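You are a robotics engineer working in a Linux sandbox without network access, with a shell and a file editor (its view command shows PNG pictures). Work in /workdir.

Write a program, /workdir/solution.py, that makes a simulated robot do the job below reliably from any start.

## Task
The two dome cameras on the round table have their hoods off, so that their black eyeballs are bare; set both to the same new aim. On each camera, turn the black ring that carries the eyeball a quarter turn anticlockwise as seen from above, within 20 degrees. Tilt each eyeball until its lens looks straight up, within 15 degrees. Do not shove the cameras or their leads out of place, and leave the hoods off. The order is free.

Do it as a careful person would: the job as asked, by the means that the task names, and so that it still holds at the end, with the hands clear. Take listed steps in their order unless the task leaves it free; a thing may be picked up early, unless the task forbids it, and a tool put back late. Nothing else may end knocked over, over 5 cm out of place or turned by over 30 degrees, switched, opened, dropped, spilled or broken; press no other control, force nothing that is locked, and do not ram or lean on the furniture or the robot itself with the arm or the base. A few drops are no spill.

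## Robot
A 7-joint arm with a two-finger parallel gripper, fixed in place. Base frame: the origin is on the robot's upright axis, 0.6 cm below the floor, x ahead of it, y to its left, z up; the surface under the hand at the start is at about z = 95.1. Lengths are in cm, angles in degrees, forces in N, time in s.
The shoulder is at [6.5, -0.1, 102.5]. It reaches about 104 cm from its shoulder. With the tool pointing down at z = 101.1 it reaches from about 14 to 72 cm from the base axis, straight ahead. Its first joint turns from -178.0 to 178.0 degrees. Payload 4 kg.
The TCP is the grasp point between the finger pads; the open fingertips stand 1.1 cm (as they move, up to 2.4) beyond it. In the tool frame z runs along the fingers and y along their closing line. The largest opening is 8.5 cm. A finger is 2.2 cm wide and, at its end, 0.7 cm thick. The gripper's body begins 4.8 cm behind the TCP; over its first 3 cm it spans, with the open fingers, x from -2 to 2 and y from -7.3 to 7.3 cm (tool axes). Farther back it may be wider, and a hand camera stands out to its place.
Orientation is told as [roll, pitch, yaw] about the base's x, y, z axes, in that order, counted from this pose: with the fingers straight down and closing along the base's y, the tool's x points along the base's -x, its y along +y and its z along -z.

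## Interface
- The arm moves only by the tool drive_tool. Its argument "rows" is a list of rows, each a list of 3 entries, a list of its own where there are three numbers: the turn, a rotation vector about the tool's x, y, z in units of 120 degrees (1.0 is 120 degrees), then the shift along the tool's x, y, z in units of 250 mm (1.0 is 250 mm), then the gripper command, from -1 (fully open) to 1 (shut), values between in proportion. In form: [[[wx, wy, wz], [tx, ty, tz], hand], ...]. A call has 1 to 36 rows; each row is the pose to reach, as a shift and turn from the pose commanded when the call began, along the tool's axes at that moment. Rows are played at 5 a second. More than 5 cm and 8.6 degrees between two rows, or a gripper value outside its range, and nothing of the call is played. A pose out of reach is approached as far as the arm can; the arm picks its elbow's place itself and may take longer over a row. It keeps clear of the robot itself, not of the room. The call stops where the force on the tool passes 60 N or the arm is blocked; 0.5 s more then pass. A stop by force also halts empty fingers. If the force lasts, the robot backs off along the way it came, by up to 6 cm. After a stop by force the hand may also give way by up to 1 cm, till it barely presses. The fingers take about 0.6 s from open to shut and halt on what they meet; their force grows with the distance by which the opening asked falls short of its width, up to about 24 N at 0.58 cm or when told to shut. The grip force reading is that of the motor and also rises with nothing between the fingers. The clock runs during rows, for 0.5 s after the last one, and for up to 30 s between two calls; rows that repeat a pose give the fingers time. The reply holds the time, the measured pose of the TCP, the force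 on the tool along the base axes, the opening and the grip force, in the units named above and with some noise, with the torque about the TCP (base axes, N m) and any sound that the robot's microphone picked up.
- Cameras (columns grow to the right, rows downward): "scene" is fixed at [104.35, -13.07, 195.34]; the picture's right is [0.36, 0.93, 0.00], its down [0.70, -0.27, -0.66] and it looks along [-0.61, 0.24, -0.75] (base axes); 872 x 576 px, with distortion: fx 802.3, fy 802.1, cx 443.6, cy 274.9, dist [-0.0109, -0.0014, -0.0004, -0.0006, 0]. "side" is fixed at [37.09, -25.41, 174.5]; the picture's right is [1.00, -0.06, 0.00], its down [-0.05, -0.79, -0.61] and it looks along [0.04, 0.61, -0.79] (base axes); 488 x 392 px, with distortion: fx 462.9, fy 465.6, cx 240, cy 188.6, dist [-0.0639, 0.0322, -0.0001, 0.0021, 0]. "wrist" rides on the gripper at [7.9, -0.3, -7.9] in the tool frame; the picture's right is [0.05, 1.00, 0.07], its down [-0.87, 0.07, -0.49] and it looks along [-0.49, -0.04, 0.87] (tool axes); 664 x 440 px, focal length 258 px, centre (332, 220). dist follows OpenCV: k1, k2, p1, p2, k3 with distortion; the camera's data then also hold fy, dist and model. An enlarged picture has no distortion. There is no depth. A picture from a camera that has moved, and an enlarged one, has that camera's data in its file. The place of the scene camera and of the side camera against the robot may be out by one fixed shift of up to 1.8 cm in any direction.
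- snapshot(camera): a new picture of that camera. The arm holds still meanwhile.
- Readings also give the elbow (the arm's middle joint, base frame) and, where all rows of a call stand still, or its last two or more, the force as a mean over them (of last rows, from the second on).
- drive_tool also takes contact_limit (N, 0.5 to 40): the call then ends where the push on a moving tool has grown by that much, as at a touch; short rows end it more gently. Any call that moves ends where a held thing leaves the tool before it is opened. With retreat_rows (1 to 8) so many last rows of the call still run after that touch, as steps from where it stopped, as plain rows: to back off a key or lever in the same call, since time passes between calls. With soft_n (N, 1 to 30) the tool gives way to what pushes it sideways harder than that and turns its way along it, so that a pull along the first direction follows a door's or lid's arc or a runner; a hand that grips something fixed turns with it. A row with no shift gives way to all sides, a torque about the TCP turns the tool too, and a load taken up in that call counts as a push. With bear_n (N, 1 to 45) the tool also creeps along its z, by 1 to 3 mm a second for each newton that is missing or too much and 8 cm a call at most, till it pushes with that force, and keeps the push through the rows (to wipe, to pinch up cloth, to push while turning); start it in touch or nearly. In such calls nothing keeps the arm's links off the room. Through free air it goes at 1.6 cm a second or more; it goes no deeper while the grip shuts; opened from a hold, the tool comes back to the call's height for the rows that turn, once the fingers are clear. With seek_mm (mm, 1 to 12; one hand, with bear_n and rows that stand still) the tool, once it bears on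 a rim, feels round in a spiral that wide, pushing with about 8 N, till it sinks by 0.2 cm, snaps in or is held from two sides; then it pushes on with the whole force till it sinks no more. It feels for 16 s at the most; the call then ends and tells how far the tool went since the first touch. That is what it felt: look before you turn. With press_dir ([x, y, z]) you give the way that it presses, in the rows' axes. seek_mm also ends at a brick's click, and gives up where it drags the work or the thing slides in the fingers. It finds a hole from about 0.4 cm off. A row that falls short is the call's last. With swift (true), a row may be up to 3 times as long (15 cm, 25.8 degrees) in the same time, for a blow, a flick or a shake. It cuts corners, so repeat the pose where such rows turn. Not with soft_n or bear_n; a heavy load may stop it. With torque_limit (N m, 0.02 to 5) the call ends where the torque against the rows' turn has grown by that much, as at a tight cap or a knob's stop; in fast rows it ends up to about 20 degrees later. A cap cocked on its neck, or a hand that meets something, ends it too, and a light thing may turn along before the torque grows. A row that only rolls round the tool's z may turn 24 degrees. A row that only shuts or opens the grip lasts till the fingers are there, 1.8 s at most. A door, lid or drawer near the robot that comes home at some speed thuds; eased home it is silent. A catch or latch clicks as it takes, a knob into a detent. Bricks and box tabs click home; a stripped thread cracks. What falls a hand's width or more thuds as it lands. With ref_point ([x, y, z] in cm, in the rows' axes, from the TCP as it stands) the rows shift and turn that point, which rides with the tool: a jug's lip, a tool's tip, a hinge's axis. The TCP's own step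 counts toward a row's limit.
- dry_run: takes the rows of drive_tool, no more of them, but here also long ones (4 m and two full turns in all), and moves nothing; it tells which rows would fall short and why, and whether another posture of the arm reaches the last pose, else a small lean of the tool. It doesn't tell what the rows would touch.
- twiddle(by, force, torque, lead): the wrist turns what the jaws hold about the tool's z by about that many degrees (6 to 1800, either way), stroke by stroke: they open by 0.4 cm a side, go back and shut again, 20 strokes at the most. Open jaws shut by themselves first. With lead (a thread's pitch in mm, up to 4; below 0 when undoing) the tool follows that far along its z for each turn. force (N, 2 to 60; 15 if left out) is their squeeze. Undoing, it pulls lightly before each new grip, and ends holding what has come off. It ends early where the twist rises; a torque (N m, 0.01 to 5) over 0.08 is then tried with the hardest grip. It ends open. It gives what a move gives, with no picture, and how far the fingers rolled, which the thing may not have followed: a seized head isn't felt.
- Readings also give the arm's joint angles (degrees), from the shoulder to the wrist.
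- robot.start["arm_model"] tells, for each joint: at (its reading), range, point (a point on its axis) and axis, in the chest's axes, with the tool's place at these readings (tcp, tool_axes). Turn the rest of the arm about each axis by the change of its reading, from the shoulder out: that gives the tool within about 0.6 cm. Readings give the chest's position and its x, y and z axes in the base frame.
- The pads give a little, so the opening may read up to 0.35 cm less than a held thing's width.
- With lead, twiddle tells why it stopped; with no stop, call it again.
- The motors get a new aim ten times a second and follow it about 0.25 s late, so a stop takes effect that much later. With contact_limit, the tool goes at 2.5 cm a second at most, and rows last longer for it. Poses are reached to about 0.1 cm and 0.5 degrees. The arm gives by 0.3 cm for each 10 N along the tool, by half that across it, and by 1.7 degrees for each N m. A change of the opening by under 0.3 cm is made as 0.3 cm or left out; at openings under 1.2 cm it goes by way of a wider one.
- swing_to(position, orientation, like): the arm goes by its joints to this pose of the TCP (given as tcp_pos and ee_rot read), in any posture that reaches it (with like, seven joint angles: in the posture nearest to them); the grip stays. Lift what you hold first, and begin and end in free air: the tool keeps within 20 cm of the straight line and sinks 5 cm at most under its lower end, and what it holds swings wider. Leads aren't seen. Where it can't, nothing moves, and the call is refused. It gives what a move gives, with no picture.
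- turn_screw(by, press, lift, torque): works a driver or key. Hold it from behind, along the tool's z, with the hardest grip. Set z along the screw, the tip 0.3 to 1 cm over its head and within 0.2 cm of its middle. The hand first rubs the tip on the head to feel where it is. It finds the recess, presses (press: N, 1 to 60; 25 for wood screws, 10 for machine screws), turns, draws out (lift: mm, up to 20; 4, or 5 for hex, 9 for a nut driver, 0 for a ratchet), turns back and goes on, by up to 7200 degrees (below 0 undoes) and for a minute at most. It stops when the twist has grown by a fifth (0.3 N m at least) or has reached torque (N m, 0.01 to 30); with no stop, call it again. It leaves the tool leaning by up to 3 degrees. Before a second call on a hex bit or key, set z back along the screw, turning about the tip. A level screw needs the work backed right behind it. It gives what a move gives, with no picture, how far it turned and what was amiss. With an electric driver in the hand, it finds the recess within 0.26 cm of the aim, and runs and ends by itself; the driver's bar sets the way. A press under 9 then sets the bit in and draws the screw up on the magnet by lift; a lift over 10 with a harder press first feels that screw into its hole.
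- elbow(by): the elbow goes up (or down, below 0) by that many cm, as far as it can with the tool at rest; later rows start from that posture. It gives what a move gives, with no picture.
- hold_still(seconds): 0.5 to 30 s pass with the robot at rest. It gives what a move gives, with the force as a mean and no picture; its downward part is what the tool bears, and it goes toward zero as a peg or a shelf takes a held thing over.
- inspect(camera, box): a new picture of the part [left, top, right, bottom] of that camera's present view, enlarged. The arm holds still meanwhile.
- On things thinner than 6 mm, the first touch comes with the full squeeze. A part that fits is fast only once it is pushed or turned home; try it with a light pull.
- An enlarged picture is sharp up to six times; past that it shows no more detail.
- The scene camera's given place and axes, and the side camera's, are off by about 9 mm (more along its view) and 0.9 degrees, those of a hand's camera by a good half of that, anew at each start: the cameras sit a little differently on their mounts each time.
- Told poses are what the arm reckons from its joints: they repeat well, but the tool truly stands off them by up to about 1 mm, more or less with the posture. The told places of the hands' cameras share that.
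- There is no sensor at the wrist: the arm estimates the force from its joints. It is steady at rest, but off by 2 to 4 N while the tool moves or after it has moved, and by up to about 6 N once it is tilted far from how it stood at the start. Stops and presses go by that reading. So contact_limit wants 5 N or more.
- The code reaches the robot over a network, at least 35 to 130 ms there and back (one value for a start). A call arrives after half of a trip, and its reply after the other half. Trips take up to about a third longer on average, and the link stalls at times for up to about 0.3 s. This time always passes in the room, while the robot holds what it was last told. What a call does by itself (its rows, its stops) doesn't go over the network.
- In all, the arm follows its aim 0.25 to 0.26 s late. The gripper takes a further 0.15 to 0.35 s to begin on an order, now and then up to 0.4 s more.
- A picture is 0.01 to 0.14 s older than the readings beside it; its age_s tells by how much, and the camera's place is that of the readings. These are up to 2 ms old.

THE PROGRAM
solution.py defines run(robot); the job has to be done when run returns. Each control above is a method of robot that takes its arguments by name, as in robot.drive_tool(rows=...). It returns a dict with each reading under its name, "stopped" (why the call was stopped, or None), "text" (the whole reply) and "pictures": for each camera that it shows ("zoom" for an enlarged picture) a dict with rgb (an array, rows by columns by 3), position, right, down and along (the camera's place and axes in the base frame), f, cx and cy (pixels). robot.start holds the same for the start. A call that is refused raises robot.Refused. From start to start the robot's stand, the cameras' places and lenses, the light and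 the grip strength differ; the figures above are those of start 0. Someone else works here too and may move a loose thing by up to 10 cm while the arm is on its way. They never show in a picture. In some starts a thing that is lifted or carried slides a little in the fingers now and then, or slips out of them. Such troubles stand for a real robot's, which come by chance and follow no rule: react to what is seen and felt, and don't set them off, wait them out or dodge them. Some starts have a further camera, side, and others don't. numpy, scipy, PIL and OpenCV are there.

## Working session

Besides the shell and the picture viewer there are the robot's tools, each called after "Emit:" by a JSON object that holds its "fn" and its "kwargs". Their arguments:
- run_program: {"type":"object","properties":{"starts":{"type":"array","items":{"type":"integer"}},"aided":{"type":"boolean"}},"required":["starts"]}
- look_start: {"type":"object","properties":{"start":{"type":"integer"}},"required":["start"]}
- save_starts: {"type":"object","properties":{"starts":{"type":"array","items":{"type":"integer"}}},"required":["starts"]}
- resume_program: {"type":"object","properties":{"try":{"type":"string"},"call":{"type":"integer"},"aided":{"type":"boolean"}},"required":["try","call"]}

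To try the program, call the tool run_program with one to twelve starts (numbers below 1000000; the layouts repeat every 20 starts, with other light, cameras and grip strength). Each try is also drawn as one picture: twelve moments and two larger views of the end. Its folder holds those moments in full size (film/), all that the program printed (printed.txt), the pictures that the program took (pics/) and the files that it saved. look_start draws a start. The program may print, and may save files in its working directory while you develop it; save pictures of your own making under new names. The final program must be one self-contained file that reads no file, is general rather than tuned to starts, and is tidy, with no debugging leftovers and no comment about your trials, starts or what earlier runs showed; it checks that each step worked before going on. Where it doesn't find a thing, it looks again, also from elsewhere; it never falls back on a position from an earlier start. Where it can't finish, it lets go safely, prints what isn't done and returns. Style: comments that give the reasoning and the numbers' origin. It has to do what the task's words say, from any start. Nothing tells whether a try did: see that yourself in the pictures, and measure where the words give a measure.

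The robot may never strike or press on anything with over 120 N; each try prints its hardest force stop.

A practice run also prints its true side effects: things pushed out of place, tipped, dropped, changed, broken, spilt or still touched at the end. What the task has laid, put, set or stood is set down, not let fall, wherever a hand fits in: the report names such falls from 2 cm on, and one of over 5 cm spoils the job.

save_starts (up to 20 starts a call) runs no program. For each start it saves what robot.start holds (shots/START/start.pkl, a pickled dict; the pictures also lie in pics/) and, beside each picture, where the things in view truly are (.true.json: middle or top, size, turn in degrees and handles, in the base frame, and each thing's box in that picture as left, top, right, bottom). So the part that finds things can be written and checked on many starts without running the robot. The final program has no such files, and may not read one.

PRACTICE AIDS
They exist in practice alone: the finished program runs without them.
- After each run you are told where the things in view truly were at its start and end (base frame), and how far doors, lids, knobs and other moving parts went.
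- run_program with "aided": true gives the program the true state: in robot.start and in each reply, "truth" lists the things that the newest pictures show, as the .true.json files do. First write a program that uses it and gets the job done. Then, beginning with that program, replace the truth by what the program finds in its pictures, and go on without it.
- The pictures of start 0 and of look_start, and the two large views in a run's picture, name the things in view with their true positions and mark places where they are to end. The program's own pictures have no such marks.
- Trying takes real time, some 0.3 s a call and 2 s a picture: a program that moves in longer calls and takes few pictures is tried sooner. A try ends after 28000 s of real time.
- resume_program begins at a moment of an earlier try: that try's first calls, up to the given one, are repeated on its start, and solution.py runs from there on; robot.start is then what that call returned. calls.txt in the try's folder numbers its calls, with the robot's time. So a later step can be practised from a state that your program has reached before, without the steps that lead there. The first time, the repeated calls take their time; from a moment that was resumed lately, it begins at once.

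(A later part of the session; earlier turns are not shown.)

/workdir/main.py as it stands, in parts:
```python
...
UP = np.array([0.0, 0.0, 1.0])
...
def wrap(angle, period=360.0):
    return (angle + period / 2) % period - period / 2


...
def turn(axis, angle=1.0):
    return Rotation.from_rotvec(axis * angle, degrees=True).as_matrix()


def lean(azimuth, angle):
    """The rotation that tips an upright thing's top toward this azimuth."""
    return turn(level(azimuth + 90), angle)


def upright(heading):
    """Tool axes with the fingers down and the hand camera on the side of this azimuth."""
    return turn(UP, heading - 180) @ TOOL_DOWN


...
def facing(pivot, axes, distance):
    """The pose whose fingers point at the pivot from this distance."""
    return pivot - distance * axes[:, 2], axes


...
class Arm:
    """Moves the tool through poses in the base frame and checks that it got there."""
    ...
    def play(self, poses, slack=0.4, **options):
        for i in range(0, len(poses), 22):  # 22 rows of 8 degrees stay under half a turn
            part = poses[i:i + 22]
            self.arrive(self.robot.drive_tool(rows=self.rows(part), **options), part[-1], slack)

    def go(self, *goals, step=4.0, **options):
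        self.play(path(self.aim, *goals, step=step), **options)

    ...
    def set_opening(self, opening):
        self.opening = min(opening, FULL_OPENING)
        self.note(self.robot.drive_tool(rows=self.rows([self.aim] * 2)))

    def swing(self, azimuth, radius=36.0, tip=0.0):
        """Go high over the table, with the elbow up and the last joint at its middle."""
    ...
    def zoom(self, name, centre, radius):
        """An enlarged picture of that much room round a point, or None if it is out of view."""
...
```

Emit:
{"fn": "run_program", "kwargs": {"starts": [0,5,8,10], "aided": true}}

```text
start 0: the program ran to its end; ended at 135 s after 82 calls; force stops 0; side effects: none; picture: runs/009_start0/film.png
truly, at the start (base frame, cm): second dome camera eyeball middle [41.2, 18.8, 100.1], turned to 40.0 degrees (shut 0.0, open 75.0); second dome camera pan ring middle [41.2, 18.8, 97.0], turned to 0.0 degrees (shut -175.0, open 175.0); first dome camera eyeball middle [60.4, 10.4, 100.1], turned to 40.0 degrees (shut 0.0, open 75.0); first dome camera pan ring middle [60.4, 10.4, 97.0], turned to 0.0 degrees (shut -175.0, open 175.0); quick start guide middle [28.7, 38.8, 95.2], its own corners [[32.2, 43.9, 95.2], [24.6, 43.5, 95.2], [25.1, 33.7, 95.2], [32.7, 34.1, 95.2]], 100% lying open; second dome camera lens barrel middle [41.4, 20.5, 102.1], turned to -124.4 degrees (shut -175.0, open 175.0); second camera lead middle [31.3, 17.3, 95.5]; star key middle [39.4, 38.8, 95.3], turned -65.0 degrees; second dome camera middle [41.2, 18.8, 95.9], turned 175.0 degrees; second camera lead splitter middle [35.2, 8.5, 95.7], turned 69.0 degrees; second dome camera hood middle [45.7, 52.0, 99.0], turned -140.0 degrees; drill template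 middle [49.9, 34.7, 95.2], its own corners [[55.6, 41.7, 95.2], [42.5, 39.8, 95.2], [44.2, 27.8, 95.2], [57.3, 29.6, 95.2]], 100% lying open; second camera power tail middle [40.9, 6.6, 95.6]; second camera network tail middle [43.1, 8.6, 95.8]; second camera network socket middle [48.0, 13.7, 96.2], turned 173.0 degrees
truly, at the end (base frame, cm): second dome camera eyeball middle [41.2, 18.8, 100.1], turned to 40.0 degrees (shut 0.0, open 75.0); second dome camera pan ring middle [41.2, 18.8, 97.0], turned to 0.0 degrees (shut -175.0, open 175.0); first dome camera eyeball middle [60.3, 10.5, 100.1], turned to 40.6 degrees (shut 0.0, open 75.0); first dome camera pan ring middle [60.3, 10.5, 97.0], turned to 43.0 degrees (shut -175.0, open 175.0); first dome camera lens barrel middle [58.9, 11.5, 102.1], turned to 9.0 degrees (shut -175.0, open 175.0); first dome camera reset button middle [64.2, 11.5, 96.6], slid to -0.0 (shut 0.0, open 0.1); first dome camera middle [60.3, 10.5, 95.9], turned -170.0 degrees; second camera network socket middle [48.0, 13.7, 96.2], turned 173.0 degrees; second camera power socket middle [46.8, 7.1, 95.6], turned 106.0 degrees; first camera lead middle [74.1, 14.4, 95.5]; first camera power socket middle [69.7, 24.2, 95.6], turned -91.0 degrees; first camera network socket middle [67.1, 26.8, 96.2], turned -93.0 degrees; second camera network tail middle [43.1, 8.6, 95.8]; second dome camera lens barrel middle [41.4, 20.5, 102.1], turned to -124.4 degrees (shut -175.0, open 175.0); second camera power tail middle [40.9, 6.6, 95.6]; first camera power tail middle [76.2, 23.4, 95.6]
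truly, parts that move: second dome camera eyeball turns from 0 (shut) to 75 (open) degrees: 40 at the start, 40 to 40 on the way, 40 at the end; second dome camera pan ring turns from -175 (shut) to 175 (open) degrees: 0 at the start, 0 to 0 on the way, 0 at the end; first dome camera eyeball turns from 0 (shut) to 75 (open) degrees: 40 at the start, 40 to 40.6 on the way, 40.6 at the end; first dome camera pan ring turns from -175 (shut) to 175 (open) degrees: 0 at the start, -5.4 to 54.1 on the way, 43 at the end; second dome camera lens barrel turns from -175 (shut) to 175 (open) degrees: -124.4 at the start, -124.4 to -124.4 on the way, -124.4 at the end; first dome camera lens barrel turns from -175 (shut) to 175 (open) degrees: 9 at the start, 9 to 9 on the way, 9 at the end; first dome camera reset button slides from 0 (shut) to 1 (open) mm: -0 at the start, -0 to -0 on the way, -0 at the end; second dome camera reset button slides from 0 (shut) to 1 (open) mm: -0 at the start, -0 to -0 on the way, -0 at the end
asked 6.4 w 6.41 F 0.0
asked 6.3 w 6.32 F 0.5
asked 6.25 w 6.29 F 1.0
asked 6.2 w 6.29 F 2.3 ring 54.1 base 5.0 (0N) w 6.29 F 2.2 sunk 0.43
asked 6.15 w 6.29 F 17.8 ring 55.2 base 4.8 (7N) w 6.29 F 18.4 sunk 0.06
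asked 6.1 w 6.29 F 18.2 ring 51.2 base 8.8 (6N) w 6.29 F 18.4 sunk 0.14
asked 6.0 w 6.29 F 18.9 ring 53.6 base 6.4 (7N) w 6.29 F 19.2 sunk 0.10
asked 5.9 w 6.29 F 19.0 ring 50.5 base 9.1 (7N) w 6.29 F 18.9 sunk 0.07
asked 5.7 w 6.29 F 23.4 ring 52.4 base 7.1 (8N) w 6.29 F 23.3 sunk 0.04
asked 5.4 w 6.29 F 18.9 ring 50.4 base 9.6 (7N) w 6.29 F 19.1 sunk 0.13
asked 5.0 w 6.29 F 23.7 ring 50.7 base 8.9 (8N) w 6.29 F 24.2 sunk 0.08
asked 4.0 w 6.29 F 24.0 ring 48.2 base 11.8 (4N) w 6.29 F 23.4 sunk 0.06

start 5: the program ran to its end; ended at 124 s after 82 calls; force stops 0; side effects: none; picture: runs/009_start5/film.png
truly, at the start (base frame, cm): second dome camera eyeball middle [30.1, 24.3, 98.5], turned to 40.0 degrees (shut 0.0, open 75.0); second dome camera pan ring middle [30.1, 24.3, 95.4], turned to 0.0 degrees (shut -175.0, open 175.0); first dome camera eyeball middle [50.5, 20.1, 98.5], turned to 40.0 degrees (shut 0.0, open 75.0); first dome camera pan ring middle [50.5, 20.1, 95.4], turned to 0.0 degrees (shut -175.0, open 175.0); second camera power socket middle [38.1, 14.2, 94.0], turned 117.0 degrees; second camera power tail middle [32.3, 12.5, 94.0]; second dome camera lens barrel middle [29.9, 26.0, 100.6], turned to 144.0 degrees (shut -175.0, open 175.0); second camera network tail middle [34.1, 15.0, 94.1]; first dome camera lens barrel middle [50.3, 21.8, 100.6], turned to 160.3 degrees (shut -175.0, open 175.0); second camera lead splitter middle [26.4, 13.1, 94.0], turned 82.0 degrees; second camera network socket middle [37.5, 21.0, 94.6], turned -173.0 degrees; second dome camera middle [30.1, 24.3, 94.3], turned -173.0 degrees; first dome camera middle [50.5, 20.1, 94.3], turned -173.0 degrees; second dome camera reset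 button middle [31.3, 28.2, 95.0], slid to -0.0 (shut 0.0, open 0.1); second camera lead middle [20.7, 20.7, 93.9]; first camera lead middle [63.7, 25.9, 93.9]
truly, at the end (base frame, cm): second dome camera eyeball middle [30.1, 24.3, 98.5], turned to 40.0 degrees (shut 0.0, open 75.0); second dome camera pan ring middle [30.1, 24.3, 95.4], turned to 0.0 degrees (shut -175.0, open 175.0); first dome camera eyeball middle [51.3, 20.5, 98.5], turned to 40.2 degrees (shut 0.0, open 75.0); first dome camera pan ring middle [51.3, 20.5, 95.4], turned to 65.0 degrees (shut -175.0, open 175.0); first dome camera lens barrel middle [49.7, 21.1, 100.6], turned to 160.3 degrees (shut -175.0, open 175.0); first dome camera reset button middle [55.3, 21.0, 95.0], slid to -0.0 (shut 0.0, open 0.1); first dome camera middle [51.3, 20.5, 94.3], turned -178.0 degrees; second camera network socket middle [37.5, 21.0, 94.6], turned -173.0 degrees; second camera power socket middle [38.1, 14.2, 94.0], turned 117.0 degrees; first camera lead middle [64.6, 25.4, 93.9]; first camera power socket middle [56.8, 35.4, 94.0], turned -88.0 degrees; first camera network socket middle [53.6, 37.5, 94.6], turned -89.0 degrees; second camera network tail middle [34.1, 15.0, 94.1]; second dome camera lens barrel middle [29.9, 26.0, 100.6], turned to 144.0 degrees (shut -175.0, open 175.0); first camera power tail middle [63.4, 35.3, 94.0]; first camera network tail middle [62.4, 36.6, 94.1]
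truly, parts that move: second dome camera eyeball turns from 0 (shut) to 75 (open) degrees: 40 at the start, 40 to 40 on the way, 40 at the end; second dome camera pan ring turns from -175 (shut) to 175 (open) degrees: 0 at the start, 0 to 0 on the way, 0 at the end; first dome camera eyeball turns from 0 (shut) to 75 (open) degrees: 40 at the start, 40 to 40.2 on the way, 40.2 at the end; first dome camera pan ring turns from -175 (shut) to 175 (open) degrees: 0 at the start, 0 to 66.1 on the way, 65 at the end; second dome camera lens barrel turns from -175 (shut) to 175 (open) degrees: 144 at the start, 144 to 144 on the way, 144 at the end; first dome camera lens barrel turns from -175 (shut) to 175 (open) degrees: 160.3 at the start, 160.3 to 160.3 on the way, 160.3 at the end; second dome camera reset button slides from 0 (shut) to 1 (open) mm: -0 at the start, -0 to -0 on the way, -0 at the end; first dome camera reset button slides from 0 (shut) to 1 (open) mm: -0 at the start, -0 to -0 on the way, -0 at the end
asked 6.4 w 6.44 F 0.1
asked 6.3 w 6.33 F 0.1
asked 6.25 w 6.28 F 3.9 ring 59.6 base -0.0 (7N) w 6.28 F 4.8 sunk 0.08
asked 6.2 w 6.28 F 1.3
asked 6.15 w 6.28 F 7.1 ring 59.2 base 0.4 (7N) w 6.28 F 7.9 sunk 0.01
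asked 6.1 w 6.28 F 25.2 ring 56.0 base 3.4 (9N) w 6.28 F 25.6 sunk -0.01
asked 6.0 w 6.28 F 34.7 ring 46.4 base 13.8 (8N) w 6.28 F 35.1 sunk -0.01
asked 5.9 w 6.28 F 42.6 ring 51.1 base 8.8 (8N) w 6.28 F 42.7 sunk -0.05
asked 5.7 w 6.28 F 77.0 ring 44.1 base 16.1 (8N) w 6.28 F 77.7 sunk -0.07
asked 5.4 w 6.28 F 72.9 ring 51.5 base 8.7 (8N) w 6.28 F 73.1 sunk -0.09
asked 5.0 w 6.28 F 89.8 ring 51.3 base 8.3 (6N) w 6.28 F 89.6 sunk -0.02
asked 4.0 w 6.28 F 89.6 ring 51.0 base 9.1 (8N) w 6.28 F 90.2 sunk -0.08

start 8: the program ran to its end; ended at 123 s after 82 calls; force stops 0; side effects: none; picture: runs/009_start8/film.png
truly, at the start (base frame, cm): second dome camera eyeball middle [40.0, -4.6, 100.2], turned to 40.0 degrees (shut 0.0, open 75.0); second dome camera pan ring middle [40.0, -4.6, 97.1], turned to 0.0 degrees (shut -175.0, open 175.0); first dome camera eyeball middle [51.2, -22.2, 100.2], turned to 40.0 degrees (shut 0.0, open 75.0); first dome camera pan ring middle [51.2, -22.2, 97.1], turned to 0.0 degrees (shut -175.0, open 175.0); second camera power tail middle [33.1, -14.4, 95.7]; second camera power socket middle [38.1, -17.3, 95.7], turned 71.0 degrees; second camera network tail middle [35.9, -14.5, 95.8]; second camera lead splitter middle [29.4, -9.7, 95.8], turned 36.0 degrees; first dome camera lens barrel middle [52.3, -20.9, 102.3], turned to -57.8 degrees (shut -175.0, open 175.0); second camera network socket middle [43.5, -15.0, 96.3], turned 116.0 degrees; second dome camera lens barrel middle [41.1, -3.2, 102.3], turned to -172.5 degrees (shut -175.0, open 175.0); first dome camera middle [51.2, -22.2, 96.0], turned 141.0 degrees; second dome camera middle [40.0, -4.6, 96.0], turned 141.0 degrees; second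 camera lead middle [30.9, -0.3, 95.6]
truly, at the end (base frame, cm): second dome camera eyeball middle [40.0, -4.6, 100.2], turned to 40.0 degrees (shut 0.0, open 75.0); second dome camera pan ring middle [40.0, -4.6, 97.1], turned to 0.0 degrees (shut -175.0, open 175.0); first dome camera eyeball middle [51.2, -22.2, 100.2], turned to 40.5 degrees (shut 0.0, open 75.0); first dome camera pan ring middle [51.2, -22.2, 97.1], turned to 58.4 degrees (shut -175.0, open 175.0); first dome camera lens barrel middle [50.5, -20.6, 102.2], turned to -57.8 degrees (shut -175.0, open 175.0); first dome camera reset button middle [54.7, -24.3, 96.7], slid to -0.0 (shut 0.0, open 0.1); first dome camera middle [51.2, -22.2, 96.0], turned 144.0 degrees; second camera network socket middle [43.5, -15.0, 96.3], turned 116.0 degrees; second camera power socket middle [38.1, -17.3, 95.7], turned 71.0 degrees; first camera lead middle [64.5, -27.6, 95.6]; first camera power socket middle [66.8, -16.0, 95.7], turned -125.0 degrees; second camera network tail middle [35.9, -14.5, 95.8]; first camera network socket middle [65.9, -12.3, 96.3], turned -127.0 degrees; second dome camera lens barrel middle [41.1, -3.2, 102.3], turned to -172.5 degrees (shut -175.0, open 175.0); second camera power tail middle [33.1, -14.4, 95.7]; second dome camera reset button middle [43.7, -2.8, 96.7], slid to -0.0 (shut 0.0, open 0.1)
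truly, parts that move: second dome camera eyeball turns from 0 (shut) to 75 (open) degrees: 40 at the start, 40 to 40 on the way, 40 at the end; second dome camera pan ring turns from -175 (shut) to 175 (open) degrees: 0 at the start, 0 to 0 on the way, 0 at the end; first dome camera eyeball turns from 0 (shut) to 75 (open) degrees: 40 at the start, 40 to 40.5 on the way, 40.5 at the end; first dome camera pan ring turns from -175 (shut) to 175 (open) degrees: 0 at the start, -0.4 to 59.6 on the way, 58.4 at the end; first dome camera lens barrel turns from -175 (shut) to 175 (open) degrees: -57.8 at the start, -57.8 to -57.8 on the way, -57.8 at the end; second dome camera lens barrel turns from -175 (shut) to 175 (open) degrees: -172.5 at the start, -172.5 to -172.5 on the way, -172.5 at the end; first dome camera reset button slides from 0 (shut) to 1 (open) mm: -0 at the start, -0 to -0 on the way, -0 at the end; second dome camera reset button slides from 0 (shut) to 1 (open) mm: -0 at the start, -0 to -0 on the way, -0 at the end
asked 6.4 w 6.43 F 0.1
asked 6.3 w 6.31 F 0.1
asked 6.25 w 6.28 F 3.5 ring 59.5 base 0.6 (2N) w 6.28 F 4.0 sunk 0.25
asked 6.2 w 6.28 F 1.1
asked 6.15 w 6.28 F 7.6 ring 59.4 base 0.2 (5N) w 6.28 F 7.4 sunk 0.11
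asked 6.1 w 6.28 F 25.4 ring 57.8 base 2.4 (5N) w 6.28 F 24.7 sunk 0.04
asked 6.0 w 6.28 F 25.7 ring 57.7 base 2.5 (6N) w 6.28 F 26.2 sunk 0.04
asked 5.9 w 6.28 F 35.1 ring 49.3 base 10.5 (6N) w 6.28 F 35.0 sunk 0.00
asked 5.7 w 6.28 F 51.9 ring 49.5 base 10.7 (6N) w 6.28 F 51.6 sunk -0.02
asked 5.4 w 6.28 F 87.5 ring 55.0 base 4.8 (10N) w 6.28 F 87.4 sunk -0.02
asked 5.0 w 6.28 F 88.7 ring 50.8 base 8.6 (9N) w 6.28 F 89.1 sunk -0.04
asked 4.0 w 6.28 F 88.4 ring 53.0 base 6.9 (8N) w 6.28 F 88.5 sunk -0.05

start 10: the program ran to its end; ended at 133 s after 85 calls; force stops 0; side effects: none; picture: runs/009_start10/film.png
truly, at the start (base frame, cm): second dome camera eyeball middle [39.3, 10.1, 99.8], turned to 40.0 degrees (shut 0.0, open 75.0); second dome camera pan ring middle [39.3, 10.1, 96.7], turned to 0.0 degrees (shut -175.0, open 175.0); first dome camera eyeball middle [58.3, 1.3, 99.8], turned to 40.0 degrees (shut 0.0, open 75.0); first dome camera pan ring middle [58.3, 1.3, 96.7], turned to 0.0 degrees (shut -175.0, open 175.0); second dome camera lens barrel middle [39.5, 11.8, 101.8], turned to -168.9 degrees (shut -175.0, open 175.0); second camera network tail middle [40.5, -0.6, 95.7]; second dome camera middle [39.3, 10.1, 95.6], turned 174.0 degrees; second camera lead splitter middle [33.1, -0.1, 95.3], turned 67.0 degrees; second camera network socket middle [45.9, 4.1, 95.9], turned 143.0 degrees; second camera power tail middle [38.7, -2.2, 95.3]; second camera power socket middle [44.5, -1.9, 95.3], turned 105.0 degrees; second camera lead middle [29.4, 8.8, 95.1]; first dome camera lens barrel middle [58.5, 3.0, 101.8], turned to 26.8 degrees (shut -175.0, open 175.0); first dome camera middle [58.3, 1.3, 95.6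], turned 174.0 degrees; drill template middle [48.3, 25.8, 94.9], its own corners [[54.1, 32.7, 94.9], [41.0, 31.1, 94.8], [42.4, 19.0, 94.9], [55.5, 20.6, 94.8]], 100% lying open; star key middle [36.8, 27.7, 95.0], turned -89.0 degrees
truly, at the end (base frame, cm): second dome camera eyeball middle [39.3, 10.1, 99.8], turned to 40.0 degrees (shut 0.0, open 75.0); second dome camera pan ring middle [39.3, 10.1, 96.7], turned to 0.0 degrees (shut -175.0, open 175.0); first dome camera eyeball middle [58.7, 1.4, 99.8], turned to 40.5 degrees (shut 0.0, open 75.0); first dome camera pan ring middle [58.7, 1.4, 96.7], turned to 14.6 degrees (shut -175.0, open 175.0); first dome camera lens barrel middle [58.9, 3.1, 101.8], turned to 26.8 degrees (shut -175.0, open 175.0); first dome camera reset button middle [62.7, 0.2, 96.2], slid to -0.0 (shut 0.0, open 0.1); first dome camera middle [58.7, 1.4, 95.6], turned 158.0 degrees; second camera network socket middle [45.9, 4.1, 95.9], turned 143.0 degrees; first camera lead middle [72.7, 2.0, 95.1]; second camera power socket middle [44.5, -1.9, 95.3], turned 105.0 degrees; first camera power socket middle [67.8, 13.5, 95.3], turned -94.0 degrees; first camera network socket middle [65.3, 17.2, 95.8], turned -102.0 degrees; second camera network tail middle [40.5, -0.6, 95.7]; second dome camera lens barrel middle [39.5, 11.8, 101.8], turned to -168.9 degrees (shut -175.0, open 175.0); first camera power tail middle [74.1, 12.4, 95.3]; first camera network tail middle [73.5, 14.1, 95.4]
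truly, parts that move: second dome camera eyeball turns from 0 (shut) to 75 (open) degrees: 40 at the start, 40 to 40 on the way, 40 at the end; second dome camera pan ring turns from -175 (shut) to 175 (open) degrees: 0 at the start, 0 to 0 on the way, 0 at the end; first dome camera eyeball turns from 0 (shut) to 75 (open) degrees: 40 at the start, 40 to 40.5 on the way, 40.5 at the end; first dome camera pan ring turns from -175 (shut) to 175 (open) degrees: 0 at the start, -0.7 to 61 on the way, 14.6 at the end; second dome camera lens barrel turns from -175 (shut) to 175 (open) degrees: -168.9 at the start, -168.9 to -168.9 on the way, -168.9 at the end; first dome camera lens barrel turns from -175 (shut) to 175 (open) degrees: 26.8 at the start, 26.8 to 26.8 on the way, 26.8 at the end; first dome camera reset button slides from 0 (shut) to 1 (open) mm: -0 at the start, -0 to -0 on the way, -0 at the end; second dome camera reset button slides from 0 (shut) to 1 (open) mm: -0 at the start, -0 to -0 on the way, -0 at the end
asked 6.4 w 6.44 F 0.1
asked 6.3 w 6.33 F 0.5
asked 6.25 w 6.26 F 2.0 ring 59.4 base 0.1 (2N) w 6.26 F 2.8 sunk 0.32
asked 6.2 w 6.26 F 3.6 ring 59.5 base -0.0 (6N) w 6.26 F 3.8 sunk 0.13
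asked 6.15 w 6.26 F 4.6 ring 55.1 base 4.4 (4N) w 6.26 F 16.6 sunk 0.05
asked 6.1 w 6.26 F 17.2 ring 55.4 base 4.6 (6N) w 6.26 F 17.4 sunk 0.08
asked 6.0 w 6.26 F 18.0 ring 55.8 base 4.2 (6N) w 6.26 F 17.9 sunk 0.01
asked 5.9 w 6.26 F 18.2 ring 56.9 base 3.1 (6N) w 6.26 F 17.8 sunk 0.02
asked 5.7 w 6.26 F 26.5 ring 49.0 base 11.0 (9N) w 6.26 F 26.7 sunk -0.00
asked 5.4 w 6.26 F 44.6 ring 16.9 base 42.6 (7N) w 6.26 F 44.0 sunk -0.03
asked 5.0 w 6.26 F 45.0 ring 29.4 base 30.6 (6N) w 6.26 F 44.9 sunk -0.04
asked 4.0 w 6.26 F 45.1 ring 46.0 base 14.0 (7N) w 6.26 F 45.0 sunk -0.00
```

```bash
cd /workdir; for s in 6 10 8 5; do echo == $s; python3 - <<E
import re
L=open('runs/007_start$s/log.txt').read().split('\n'); out=[]
for l in L:
    m=re.match(r'note (\S+) \[.*?\] \[.*?\] \[(.*?)\] (\S+) (\S+) ',l)
    if m and float(m[4])>2: out.append('w%s F%s z%s'%(m[3],m[4],m[2].split(',')[2]))
    if l.startswith('make_stroke'): print(l,out,end=' '); out=[]
    if l.startswith('read_angles'): print(l.split(']')[1])
print(set(l.split('None')[-1] for l in L if l.startswith('note')))
E
done; grep -E "find_(mark|lens)|read_angles" runs/007_start5/log.txt | cut -c1-60 | head -24
```

```text
== 6
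 turned 0.0 tilt 38.8 az 267.5
make_stroke tilt ['w5.55 F40.9 z 0.9', 'w5.55 F41.0 z -0.4']  turned 0.5 tilt 2.5 az 267.5
make_stroke pan ['w6.27 F41.8 z 1.0', 'w6.27 F41.5 z 10.3', 'w6.27 F41.6 z 0.6']  turned 72.5 tilt 2.5 az 357.0
make_stroke pan ['w6.27 F41.5 z 1.2', 'w6.27 F41.7 z 0.4']  turned 92.0 tilt 2.4 az 14.5
 turned 0.0 tilt 38.8 az 268.5
make_stroke tilt ['w5.55 F41.1 z 1.4', 'w5.55 F40.7 z 1.1']  turned -1.0 tilt 3.7 az 268.0
make_stroke pan ['w6.27 F41.7 z 1.2', 'w6.27 F41.4 z 4.5', 'w6.27 F41.5 z 0.9']  turned 86.5 tilt 2.5 az 359.0
{' mean force: [-0.54, 1.39, 1.0]', ' mean force: [-0.45, 0.78, -0.53]', ' mean force: [0.16, -0.27, -1.14]', ' mean force: [0.03, 1.26, 0.66]', ' mean force: [-0.54, 1.06, 0.49]', ' mean force: [-0.55, 0.68, -0.06]', ' mean force: [0.04, 0.56, 1.08]', ' mean force: [0.09, -0.33, -0.69]', ' mean force: [0.53, -0.05, 0.35]', ' mean force: [1.02, -1.52, 0.41]', ' mean force: [-0.65, 1.33, 1.08]', ' mean force: [0.45, 1.17, 0.42]', ' ', ' mean force: [-0.14, 0.63, 1.05]', ' mean force: [-0.03, 0.44, 1.32]', ' mean force: [-0.9, -0.52, 0.32]'}
== 10
 turned 0.0 tilt 39.1 az 83.5
make_stroke tilt ['w5.56 F35.1 z 0.3', 'w5.56 F35.4 z 0.4']  turned 0.0 tilt 1.4 az 84.0
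make_stroke pan ['w6.26 F45.1 z 1.9', 'w6.26 F44.7 z 5.8', 'w6.26 F44.8 z 1.2']  turned 85.0 tilt 1.4 az 173.5
 turned 0.0 tilt 39.1 az 83.5
make_stroke tilt ['w5.56 F34.6 z 3.5', 'w5.56 F35.0 z 2.3']  turned 0.0 tilt 2.6 az 83.5
make_stroke pan ['w6.26 F44.6 z 0.4', 'w6.26 F45.0 z 6.5', 'w6.26 F44.7 z 0.7']  turned 70.5 tilt 1.4 az 173.5
make_stroke pan ['w6.26 F45.2 z 0.4', 'w6.26 F44.7 z 0.3']  turned 88.0 tilt 2.4 az 192.5
{' mean force: [-0.04, -1.38, 0.58]', ' mean force: [-0.19, 0.58, 0.05]', ' mean force: [0.03, -1.49, 0.43]', ' mean force: [0.33, -0.1, -0.08]', ' mean force: [0.2, -0.32, 0.7]', ' mean force: [-0.37, -0.15, 0.87]', ' mean force: [0.45, 1.17, 0.96]', ' mean force: [0.46, -0.25, -0.07]', ' mean force: [1.11, -1.03, 0.39]', ' mean force: [1.15, -0.89, 0.39]', ' mean force: [0.12, -0.13, -0.2]', ' mean force: [-0.22, -0.19, 0.32]', ' mean force: [-0.14, -0.8, 0.13]', ' ', ' mean force: [0.26, -0.55, 0.19]', ' mean force: [0.23, 0.78, 2.05]'}
== 8
 turned 0.0 tilt 39.0 az 51.0
make_stroke tilt ['w5.56 F87.2 z -0.9', 'w5.56 F87.1 z 2.2']  turned 0.0 tilt 2.7 az 51.0
make_stroke pan ['w6.28 F88.9 z 1.6', 'w6.28 F88.3 z 8.1', 'w6.28 F88.2 z 0.5']  turned 81.5 tilt 2.5 az 141.0
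make_stroke pan ['w6.28 F89.0 z -2.2', 'w6.28 F88.9 z -0.4']  turned 94.5 tilt 1.7 az 149.5
 turned 0.0 tilt 40.0 az 51.0
make_stroke tilt ['w5.56 F69.5 z 0.6', 'w5.56 F69.8 z -0.9']  turned 0.0 tilt 1.8 az 51.5
make_stroke pan ['w6.28 F89.0 z 0.6', 'w6.28 F88.3 z 4.8', 'w6.28 F89.1 z -0.9']  turned 71.5 tilt 1.8 az 141.5
make_stroke pan ['w6.28 F88.8 z 1.7', 'w6.28 F88.6 z 1.4']  turned 90.0 tilt 1.6 az 160.0
{' mean force: [0.43, -2.13, 1.55]', ' mean force: [0.57, -1.77, 1.25]', ' ', ' mean force: [-0.69, -1.39, -0.23]', ' mean force: [-0.08, -0.35, -0.89]', ' mean force: [1.3, -1.0, -1.82]', ' mean force: [1.01, -0.56, -0.19]', ' mean force: [-0.42, -0.74, -1.24]', ' mean force: [-0.33, -1.77, 0.52]', ' mean force: [0.65, -0.93, 0.9]', ' mean force: [0.3, -1.48, 0.78]', ' mean force: [0.04, -1.64, -0.95]', ' mean force: [0.09, -0.71, -1.21]', ' mean force: [0.14, -1.72, -0.45]', ' mean force: [0.19, 0.59, 0.91]', ' mean force: [-0.6, -0.77, 1.74]', ' mean force: [0.22, -1.88, 0.64]', ' mean force: [0.21, -1.14, 0.74]', ' mean force: [-0.41, -0.57, -0.65]'}
== 5
 turned 0.0 tilt 38.9 az 96.5
make_stroke tilt ['w5.57 F87.8 z 0.6', 'w5.57 F87.8 z 2.4']  turned -1.0 tilt 2.5 az 96.5
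make_stroke pan ['w6.28 F90.1 z 1.6', 'w6.28 F90.4 z 14.7', 'w6.28 F89.5 z -0.7']  turned 64.5 tilt 2.5 az 188.0
make_stroke pan ['w6.28 F90.1 z 1.2', 'w6.28 F89.9 z 0.7']  turned 85.0 tilt 1.7 az 213.0
 turned 0.0 tilt 39.1 az 97.0
make_stroke tilt ['w5.57 F88.3 z 3.3', 'w5.57 F88.0 z 3.0']  turned 1.0 tilt 2.5 az 97.5
make_stroke pan ['w6.28 F89.6 z 2.0', 'w6.28 F89.4 z 4.8', 'w6.28 F89.8 z 1.7']  turned 46.5 tilt 2.5 az 186.5
make_stroke pan ['w6.28 F90.1 z 2.2', 'w6.28 F89.6 z 2.2']  turned 81.0 tilt 2.7 az 229.5
make_stroke pan ['w6.28 F89.4 z 3.0', 'w6.28 F90.3 z 0.2']  turned 90.0 tilt 2.8 az 239.0
{' mean force: [0.61, 1.24, 1.96]', ' mean force: [0.93, 1.22, 1.58]', ' mean force: [1.49, 0.36, 0.75]', ' mean force: [1.42, 0.1, 1.1]', ' mean force: [0.4, 0.34, 1.14]', ' mean force: [1.11, 0.08, 1.78]', ' mean force: [0.81, 1.24, -0.11]', ' mean force: [0.99, 0.5, 0.8]', ' mean force: [1.71, 0.58, 0.28]', ' ', ' mean force: [1.46, -0.54, 1.75]', ' mean force: [1.83, 0.61, -0.16]', ' mean force: [0.35, 0.52, -0.07]', ' mean force: [1.31, -0.15, -0.13]', ' mean force: [0.61, 0.17, 1.63]', ' mean force: [0.79, -0.44, 0.05]', ' mean force: [1.67, 0.25, 0.22]', ' mean force: [0.68, 0.59, 1.35]', ' mean force: [1.18, 0.7, 1.22]', ' mean force: [0.65, -0.21, 2.12]', ' mean force: [0.7, -0.42, 0.64]', ' mean force: [1.05, -0.06, 1.24]'}
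find_lens [-0.06  0.63  0.78] 1.04
find_mark 96.5 1.74
find_lens [-0.08  0.63  0.78] 0.17
find_mark 96.5 1.55
find_lens [-0.06  0.63  0.78] 1.34
read_angles [29.95 24.31 98.69] turned 0.0 tilt 38.9 az 96.5
find_mark 96.5 1.75
find_lens [0.   0.04 1.  ] 1.01
read_angles [29.87 24.42 98.69] turned -1.0 tilt 2.5 az 96.5
find_mark 0.0 -0.00
find_lens [-0.04 -0.    1.  ] 0.94
find_mark 0.0 -0.00
find_lens [-0.02 -0.    1.  ] 1.14
find_mark 0.0 -0.00
find_lens [-0.04 -0.02  1.  ] 1.12
find_mark 0.0 -0.00
find_lens [-0.04 -0.02  1.  ] 0.30
find_mark 188.0 1.61
find_lens [-0.04 -0.    1.  ] 0.96
read_angles [29.81 24.39 98.69] turned 64.5 tilt 2.5 az 188.
find_mark 213.0 1.73
find_lens [-0.02 -0.02  1.  ] 0.86
read_angles [29.83 24.37 98.69] turned 85.0 tilt 1.7 az 213.
find_lens [-0.08  0.63  0.78] 0.89
```

```bash
cd /workdir; cat > exp1.py <<'E'

def run(robot):
    arm=Arm(robot); last={}
    old=arm.note
    def note(r): old(r); last['o']=r
    arm.note=note
    def T(n,c='first'): return [t for t in last['o']['truth'] if t['name']==c+' dome camera'+n][0]
    arm.swing(0,40,15); last['o']=robot.snapshot(camera='wrist')
    P=np.array(T(' eyeball')['pivot'])
    def az(): a=T(' eyeball')['axis']; return np.degrees(np.arctan2(-a[0],a[1]))
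    arm.go(facing(P,upright(0),7)); robot.snapshot(camera='wrist')
    arm.go(facing(P,upright(0),1.1),step=1)
    for kind,back,grip,press in (('cheek',.5,5,.45),('cheek',.8,5,.45),('cheek',1.5,5,.45),('cheek',2.0,5,.45),('ball',1.1,4.7,0),('ball',1.1,4.7,.45),('ball',1.1,5.35,.45),('tilt',1.1,5.35,0),('ball',1.1,4.7,.45),('ball',1.1,5.35,.45),('ball',1.1,5.35,.8),('ball',.6,5.35,.45)):
        s=[kind,back,grip,press]
        for sg in (1,-1):
            P=np.array(T(' eyeball')['pivot']); tl=T(' eyeball')['now']
            h=-30*sg+wrap(az()+30*sg+(0 if kind=='cheek' else 90),180)
            R=lean(az(),0 if kind=='cheek' else tl/2)@upright(h)
            arm.go(facing(P,R,back)); arm.set_opening(6.9 if kind=='cheek' else 6.2); arm.set_opening(grip)
            if kind=='tilt':
                arm.play([facing(P,lean(az(),-a)@R,back) for a in np.linspace(0,38,10)],slack=2); arm.set_opening(8.5); break
            if sg>0: arm.zoom('side',P,6)
            Q=P-UP*press; arm.play([facing(Q,R,back)]*3,slack=2)
            r0=T(' pan ring')['now']; a0=az()
            arm.play([facing(Q,turn(UP,sg*4*(i+1))@R,back) for i in range(15)],slack=2)
            r=T(' pan ring')['now']; s.append('| ring %.1f base %.1f (%.0fN) w %.2f F %.0f'%(sg*(r-r0),sg*(wrap(az()-a0)-r+r0),last['o']['ft_force'][2],last['o']['grip_width'],last['o']['grasp_force']))
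            arm.play([facing(P,arm.aim[1],back)]*2,slack=2)
            arm.set_opening(8.5)
        print(*s)
    arm.go(facing(P,upright(0),9))
E
cat main.py exp1.py > solution.py
```

```text
(no output)
```

Emit:
{"fn": "run_program", "kwargs": {"starts": [0,5,10], "aided": true}}

```text
start 0: the program ran to its end; ended at 280 s after 176 calls; force stops 0; side effects: none; picture: runs/010_start0/film.png
truly, at the start (base frame, cm): second dome camera eyeball middle [41.2, 18.8, 100.1], turned to 40.0 degrees (shut 0.0, open 75.0); second dome camera pan ring middle [41.2, 18.8, 97.0], turned to 0.0 degrees (shut -175.0, open 175.0); first dome camera eyeball middle [60.4, 10.4, 100.1], turned to 40.0 degrees (shut 0.0, open 75.0); first dome camera pan ring middle [60.4, 10.4, 97.0], turned to 0.0 degrees (shut -175.0, open 175.0); quick start guide middle [28.7, 38.8, 95.2], its own corners [[32.2, 43.9, 95.2], [24.6, 43.5, 95.2], [25.1, 33.7, 95.2], [32.7, 34.1, 95.2]], 100% lying open; second dome camera lens barrel middle [41.4, 20.5, 102.1], turned to -124.4 degrees (shut -175.0, open 175.0); second camera lead middle [31.3, 17.3, 95.5]; star key middle [39.4, 38.8, 95.3], turned -65.0 degrees; second dome camera middle [41.2, 18.8, 95.9], turned 175.0 degrees; second camera lead splitter middle [35.2, 8.5, 95.7], turned 69.0 degrees; second dome camera hood middle [45.7, 52.0, 99.0], turned -140.0 degrees; drill template middle [49.9, 34.7, 95.2], its own corners [[55.6, 41.7, 95.2], [42.5, 39.8, 95.2], [44.2, 27.8, 95.2], [57.3, 29.6, 95.2]], 100% lying open; second camera power tail middle [40.9, 6.6, 95.6]; second camera network tail middle [43.1, 8.6, 95.8]; second camera network socket middle [48.0, 13.7, 96.2], turned 173.0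 degrees
truly, at the end (base frame, cm): second dome camera eyeball middle [41.2, 18.8, 100.1], turned to 40.0 degrees (shut 0.0, open 75.0); second dome camera pan ring middle [41.2, 18.8, 97.0], turned to 0.0 degrees (shut -175.0, open 175.0); first dome camera eyeball middle [60.3, 10.3, 100.1], turned to 0.7 degrees (shut 0.0, open 75.0); first dome camera pan ring middle [60.3, 10.3, 97.0], turned to 40.2 degrees (shut -175.0, open 175.0); first dome camera lens barrel middle [60.3, 10.4, 102.8], turned to 9.0 degrees (shut -175.0, open 175.0); first dome camera reset button middle [63.4, 7.6, 96.6], slid to -0.0 (shut 0.0, open 0.1); first dome camera middle [60.3, 10.3, 95.9], turned 134.0 degrees; second camera network socket middle [48.0, 13.7, 96.2], turned 173.0 degrees; first camera lead middle [72.8, 7.7, 95.5]; second camera power socket middle [46.8, 7.1, 95.6], turned 106.0 degrees; first camera power socket middle [69.2, 23.6, 95.6], turned -127.0 degrees; first camera power tail middle [74.4, 19.5, 95.6]; second camera network tail middle [43.1, 8.6, 95.8]; first camera network socket middle [67.0, 26.6, 96.2], turned -123.0 degrees; first camera network tail middle [74.0, 21.1, 95.7]; second dome camera lens barrel middle [41.4, 20.5, 102.1], turned to -124.4 degrees (shut -175.0, open 175.0)
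truly, parts that move: second dome camera eyeball turns from 0 (shut) to 75 (open) degrees: 40 at the start, 40 to 40 on the way, 40 at the end; second dome camera pan ring turns from -175 (shut) to 175 (open) degrees: 0 at the start, 0 to 0 on the way, 0 at the end; first dome camera eyeball turns from 0 (shut) to 75 (open) degrees: 40 at the start, 0.1 to 40.4 on the way, 0.7 at the end; first dome camera pan ring turns from -175 (shut) to 175 (open) degrees: 0 at the start, -9.8 to 100.2 on the way, 40.2 at the end; second dome camera lens barrel turns from -175 (shut) to 175 (open) degrees: -124.4 at the start, -124.4 to -124.4 on the way, -124.4 at the end; first dome camera lens barrel turns from -175 (shut) to 175 (open) degrees: 9 at the start, 9 to 9 on the way, 9 at the end; first dome camera reset button slides from 0 (shut) to 1 (open) mm: -0 at the start, -0 to -0 on the way, -0 at the end
cheek 0.5 5 0.45 | ring 49.7 base 10.2 (8N) w 6.29 F 24 | ring 50.9 base 8.6 (9N) w 6.29 F 24
cheek 0.8 5 0.45 | ring 49.6 base 10.0 (5N) w 6.29 F 24 | ring 51.0 base 8.6 (5N) w 6.29 F 24
cheek 1.5 5 0.45 | ring 45.0 base 14.7 (6N) w 6.29 F 24 | ring 50.5 base 9.1 (9N) w 6.29 F 23
cheek 2.0 5 0.45 | ring 50.7 base 8.8 (3N) w 6.29 F 24 | ring 52.6 base 7.4 (8N) w 6.29 F 24
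ball 1.1 4.7 0 | ring 59.8 base 0.2 (5N) w 5.57 F 23 | ring 10.4 base 49.6 (1N) w 5.57 F 23
ball 1.1 4.7 0.45 | ring 59.9 base 0.1 (11N) w 5.57 F 24 | ring 59.6 base -0.1 (8N) w 5.57 F 24
ball 1.1 5.35 0.45 | ring 60.0 base 0.0 (9N) w 5.57 F 19 | ring 59.7 base -0.2 (8N) w 5.57 F 18
tilt 1.1 5.35 0
ball 1.1 4.7 0.45 | ring 59.9 base 0.1 (8N) w 5.57 F 24 | ring 59.8 base -0.3 (7N) w 5.57 F 24
ball 1.1 5.35 0.45 | ring 60.1 base -0.2 (6N) w 5.57 F 18 | ring 60.1 base -0.2 (8N) w 5.57 F 18
ball 1.1 5.35 0.8 | ring 60.2 base 0.3 (12N) w 5.57 F 19 | ring 59.6 base 0.1 (12N) w 5.57 F 18
ball 0.6 5.35 0.45 | ring 59.9 base 0.4 (9N) w 5.57 F 18 | ring 60.0 base 0.3 (7N) w 5.57 F 19

start 5: the program ran to its end; ended at 270 s after 176 calls; force stops 0; side effects: none; picture: runs/010_start5/film.png
truly, at the start (base frame, cm): second dome camera eyeball middle [30.1, 24.3, 98.5], turned to 40.0 degrees (shut 0.0, open 75.0); second dome camera pan ring middle [30.1, 24.3, 95.4], turned to 0.0 degrees (shut -175.0, open 175.0); first dome camera eyeball middle [50.5, 20.1, 98.5], turned to 40.0 degrees (shut 0.0, open 75.0); first dome camera pan ring middle [50.5, 20.1, 95.4], turned to 0.0 degrees (shut -175.0, open 175.0); second camera power socket middle [38.1, 14.2, 94.0], turned 117.0 degrees; second camera power tail middle [32.3, 12.5, 94.0]; second dome camera lens barrel middle [29.9, 26.0, 100.6], turned to 144.0 degrees (shut -175.0, open 175.0); second camera network tail middle [34.1, 15.0, 94.1]; first dome camera lens barrel middle [50.3, 21.8, 100.6], turned to 160.3 degrees (shut -175.0, open 175.0); second camera lead splitter middle [26.4, 13.1, 94.0], turned 82.0 degrees; second camera network socket middle [37.5, 21.0, 94.6], turned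 -173.0 degrees; second dome camera middle [30.1, 24.3, 94.3], turned -173.0 degrees; first dome camera middle [50.5, 20.1, 94.3], turned -173.0 degrees; second dome camera reset button middle [31.3, 28.2, 95.0], slid to -0.0 (shut 0.0, open 0.1); second camera lead middle [20.7, 20.7, 93.9]; first camera lead middle [63.7, 25.9, 93.9]
truly, at the end (base frame, cm): second dome camera eyeball middle [30.1, 24.3, 98.5], turned to 40.0 degrees (shut 0.0, open 75.0); second dome camera pan ring middle [30.1, 24.3, 95.4], turned to 0.0 degrees (shut -175.0, open 175.0); first dome camera eyeball middle [51.8, 19.2, 98.5], turned to 9.3 degrees (shut 0.0, open 75.0); first dome camera pan ring middle [51.8, 19.2, 95.4], turned to 32.8 degrees (shut -175.0, open 175.0); first dome camera lens barrel middle [51.8, 19.6, 101.1], turned to 160.3 degrees (shut -175.0, open 175.0); first dome camera reset button middle [55.7, 17.8, 95.0], slid to -0.0 (shut 0.0, open 0.1); first dome camera middle [51.8, 19.2, 94.3], turned 155.0 degrees; first camera lead middle [64.7, 20.9, 93.9]; second camera network socket middle [37.5, 21.0, 94.6], turned -173.0 degrees; second camera power socket middle [38.1, 14.2, 94.0], turned 117.0 degrees; first camera power socket middle [56.4, 35.0, 94.0], turned -109.0 degrees; first camera power tail middle [62.6, 32.6, 94.0]; first camera network tail middle [61.8, 34.0, 94.1]; first camera network socket middle [53.5, 37.3, 94.6], turned -107.0 degrees; second camera network tail middle [34.1, 15.0, 94.1]; first camera lead splitter middle [67.5, 28.9, 94.0], turned -152.0 degrees
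truly, parts that move: second dome camera eyeball turns from 0 (shut) to 75 (open) degrees: 40 at the start, 40 to 40 on the way, 40 at the end; second dome camera pan ring turns from -175 (shut) to 175 (open) degrees: 0 at the start, 0 to 0 on the way, 0 at the end; first dome camera eyeball turns from 0 (shut) to 75 (open) degrees: 40 at the start, 7 to 41.5 on the way, 9.3 at the end; first dome camera pan ring turns from -175 (shut) to 175 (open) degrees: 0 at the start, -1.5 to 94 on the way, 32.8 at the end; second dome camera lens barrel turns from -175 (shut) to 175 (open) degrees: 144 at the start, 144 to 144 on the way, 144 at the end; first dome camera lens barrel turns from -175 (shut) to 175 (open) degrees: 160.3 at the start, 160.3 to 160.3 on the way, 160.3 at the end; second dome camera reset button slides from 0 (shut) to 1 (open) mm: -0 at the start, -0 to -0 on the way, -0 at the end; first dome camera reset button slides from 0 (shut) to 1 (open) mm: -0 at the start, -0 to -0 on the way, -0 at the end
cheek 0.5 5 0.45 | ring 46.3 base 13.8 (9N) w 6.28 F 90 | ring 45.8 base 13.7 (8N) w 6.28 F 90
cheek 0.8 5 0.45 | ring 43.6 base 15.9 (7N) w 6.28 F 89 | ring 39.5 base 20.6 (8N) w 6.28 F 90
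cheek 1.5 5 0.45 | ring 46.6 base 13.5 (11N) w 6.28 F 90 | ring 45.3 base 14.2 (5N) w 6.28 F 90
cheek 2.0 5 0.45 | ring 52.8 base 6.8 (7N) w 6.28 F 90 | ring 47.6 base 12.0 (10N) w 6.28 F 90
ball 1.1 4.7 0 | ring 21.3 base 38.3 (1N) w 5.57 F 88 | ring 11.8 base 48.4 (5N) w 5.57 F 88
ball 1.1 4.7 0.45 | ring 57.1 base 2.3 (8N) w 5.57 F 88 | ring 51.1 base 8.8 (6N) w 5.57 F 88
ball 1.1 5.35 0.45 | ring 58.7 base 1.2 (6N) w 5.57 F 22 | ring 59.0 base 1.2 (7N) w 5.57 F 14
tilt 1.1 5.35 0
ball 1.1 4.7 0.45 | ring 52.1 base 8.0 (12N) w 5.57 F 88 | ring 42.7 base 16.8 (9N) w 5.57 F 88
ball 1.1 5.35 0.45 | ring 59.8 base -0.1 (8N) w 5.57 F 23 | ring 59.6 base -0.4 (8N) w 5.57 F 14
ball 1.1 5.35 0.8 | ring 59.9 base -0.2 (16N) w 5.57 F 23 | ring 59.4 base -0.2 (14N) w 5.57 F 15
ball 0.6 5.35 0.45 | ring 58.4 base 1.1 (7N) w 5.57 F 22 | ring 59.2 base 0.3 (8N) w 5.57 F 13

start 10: the program ran to its end; ended at 271 s after 176 calls; force stops 0; side effects: none; picture: runs/010_start10/film.png
truly, at the start (base frame, cm): second dome camera eyeball middle [39.3, 10.1, 99.8], turned to 40.0 degrees (shut 0.0, open 75.0); second dome camera pan ring middle [39.3, 10.1, 96.7], turned to 0.0 degrees (shut -175.0, open 175.0); first dome camera eyeball middle [58.3, 1.3, 99.8], turned to 40.0 degrees (shut 0.0, open 75.0); first dome camera pan ring middle [58.3, 1.3, 96.7], turned to 0.0 degrees (shut -175.0, open 175.0); second dome camera lens barrel middle [39.5, 11.8, 101.8], turned to -168.9 degrees (shut -175.0, open 175.0); second camera network tail middle [40.5, -0.6, 95.7]; second dome camera middle [39.3, 10.1, 95.6], turned 174.0 degrees; second camera lead splitter middle [33.1, -0.1, 95.3], turned 67.0 degrees; second camera network socket middle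 [45.9, 4.1, 95.9], turned 143.0 degrees; second camera power tail middle [38.7, -2.2, 95.3]; second camera power socket middle [44.5, -1.9, 95.3], turned 105.0 degrees; second camera lead middle [29.4, 8.8, 95.1]; first dome camera lens barrel middle [58.5, 3.0, 101.8], turned to 26.8 degrees (shut -175.0, open 175.0); first dome camera middle [58.3, 1.3, 95.6], turned 174.0 degrees; drill template middle [48.3, 25.8, 94.9], its own corners [[54.1, 32.7, 94.9], [41.0, 31.1, 94.8], [42.4, 19.0, 94.9], [55.5, 20.6, 94.8]], 100% lying open; star key middle [36.8, 27.7, 95.0], turned -89.0 degrees
truly, at the end (base frame, cm): second dome camera eyeball middle [39.3, 10.1, 99.8], turned to 40.0 degrees (shut 0.0, open 75.0); second dome camera pan ring middle [39.3, 10.1, 96.7], turned to 0.0 degrees (shut -175.0, open 175.0); first dome camera eyeball middle [59.6, 1.2, 99.8], turned to 2.8 degrees (shut 0.0, open 75.0); first dome camera pan ring middle [59.6, 1.2, 96.7], turned to 50.1 degrees (shut -175.0, open 175.0); first dome camera lens barrel middle [59.6, 1.3, 102.5], turned to 26.8 degrees (shut -175.0, open 175.0); first dome camera reset button middle [62.4, -1.8, 96.2], slid to -0.0 (shut 0.0, open 0.1); first dome camera middle [59.6, 1.2, 95.6], turned 128.0 degrees; first camera lead middle [71.5, -2.0, 95.1]; second camera network socket middle [45.9, 4.1, 95.9], turned 143.0 degrees; first camera power socket middle [66.6, 13.0, 95.3], turned -124.0 degrees; first camera power tail middle [72.0, 9.4, 95.3]; second camera power socket middle [44.5, -1.9, 95.3], turned 105.0 degrees; first camera network tail middle [71.7, 11.4, 95.4]; first camera network socket middle [65.1, 17.2, 95.8], turned -129.0 degrees; first camera lead splitter middle [76.2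, 4.9, 95.3], turned -164.0 degrees; second camera network tail middle [40.5, -0.6, 95.7]
truly, parts that move: second dome camera eyeball turns from 0 (shut) to 75 (open) degrees: 40 at the start, 40 to 40 on the way, 40 at the end; second dome camera pan ring turns from -175 (shut) to 175 (open) degrees: 0 at the start, 0 to 0 on the way, 0 at the end; first dome camera eyeball turns from 0 (shut) to 75 (open) degrees: 40 at the start, 2.8 to 41.7 on the way, 2.8 at the end; first dome camera pan ring turns from -175 (shut) to 175 (open) degrees: 0 at the start, 0 to 108.6 on the way, 50.1 at the end; second dome camera lens barrel turns from -175 (shut) to 175 (open) degrees: -168.9 at the start, -168.9 to -168.9 on the way, -168.9 at the end; first dome camera lens barrel turns from -175 (shut) to 175 (open) degrees: 26.8 at the start, 26.8 to 26.8 on the way, 26.8 at the end; first dome camera reset button slides from 0 (shut) to 1 (open) mm: -0 at the start, -0 to -0 on the way, -0 at the end; second dome camera reset button slides from 0 (shut) to 1 (open) mm: -0 at the start, -0 to -0 on the way, -0 at the end
cheek 0.5 5 0.45 | ring 53.9 base 6.4 (6N) w 6.26 F 45 | ring 52.0 base 7.7 (8N) w 6.26 F 45
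cheek 0.8 5 0.45 | ring 54.0 base 5.6 (11N) w 6.26 F 44 | ring 54.7 base 5.0 (8N) w 6.26 F 45
cheek 1.5 5 0.45 | ring 53.1 base 6.6 (5N) w 6.26 F 45 | ring 50.3 base 9.2 (6N) w 6.26 F 44
cheek 2.0 5 0.45 | ring 32.7 base 27.3 (5N) w 6.26 F 44 | ring 25.1 base 34.9 (6N) w 6.26 F 45
ball 1.1 4.7 0 | ring 51.3 base 9.2 (0N) w 5.56 F 44 | ring 16.2 base 43.7 (0N) w 5.56 F 44
ball 1.1 4.7 0.45 | ring 55.8 base 4.1 (8N) w 5.56 F 44 | ring 58.3 base 1.6 (6N) w 5.56 F 44
ball 1.1 5.35 0.45 | ring 55.8 base 3.8 (5N) w 5.56 F 17 | ring 55.9 base 3.7 (7N) w 5.56 F 17
tilt 1.1 5.35 0
ball 1.1 4.7 0.45 | ring 57.7 base 2.4 (8N) w 5.56 F 44 | ring 57.7 base 1.9 (8N) w 5.56 F 44
ball 1.1 5.35 0.45 | ring 59.3 base 0.3 (7N) w 5.56 F 17 | ring 57.2 base 2.4 (7N) w 5.56 F 17
ball 1.1 5.35 0.8 | ring 59.5 base 0.1 (10N) w 5.56 F 17 | ring 60.1 base -0.5 (11N) w 5.56 F 18
ball 0.6 5.35 0.45 | ring 58.9 base 1.4 (6N) w 5.56 F 18 | ring 57.3 base 2.5 (5N) w 5.56 F 17
```

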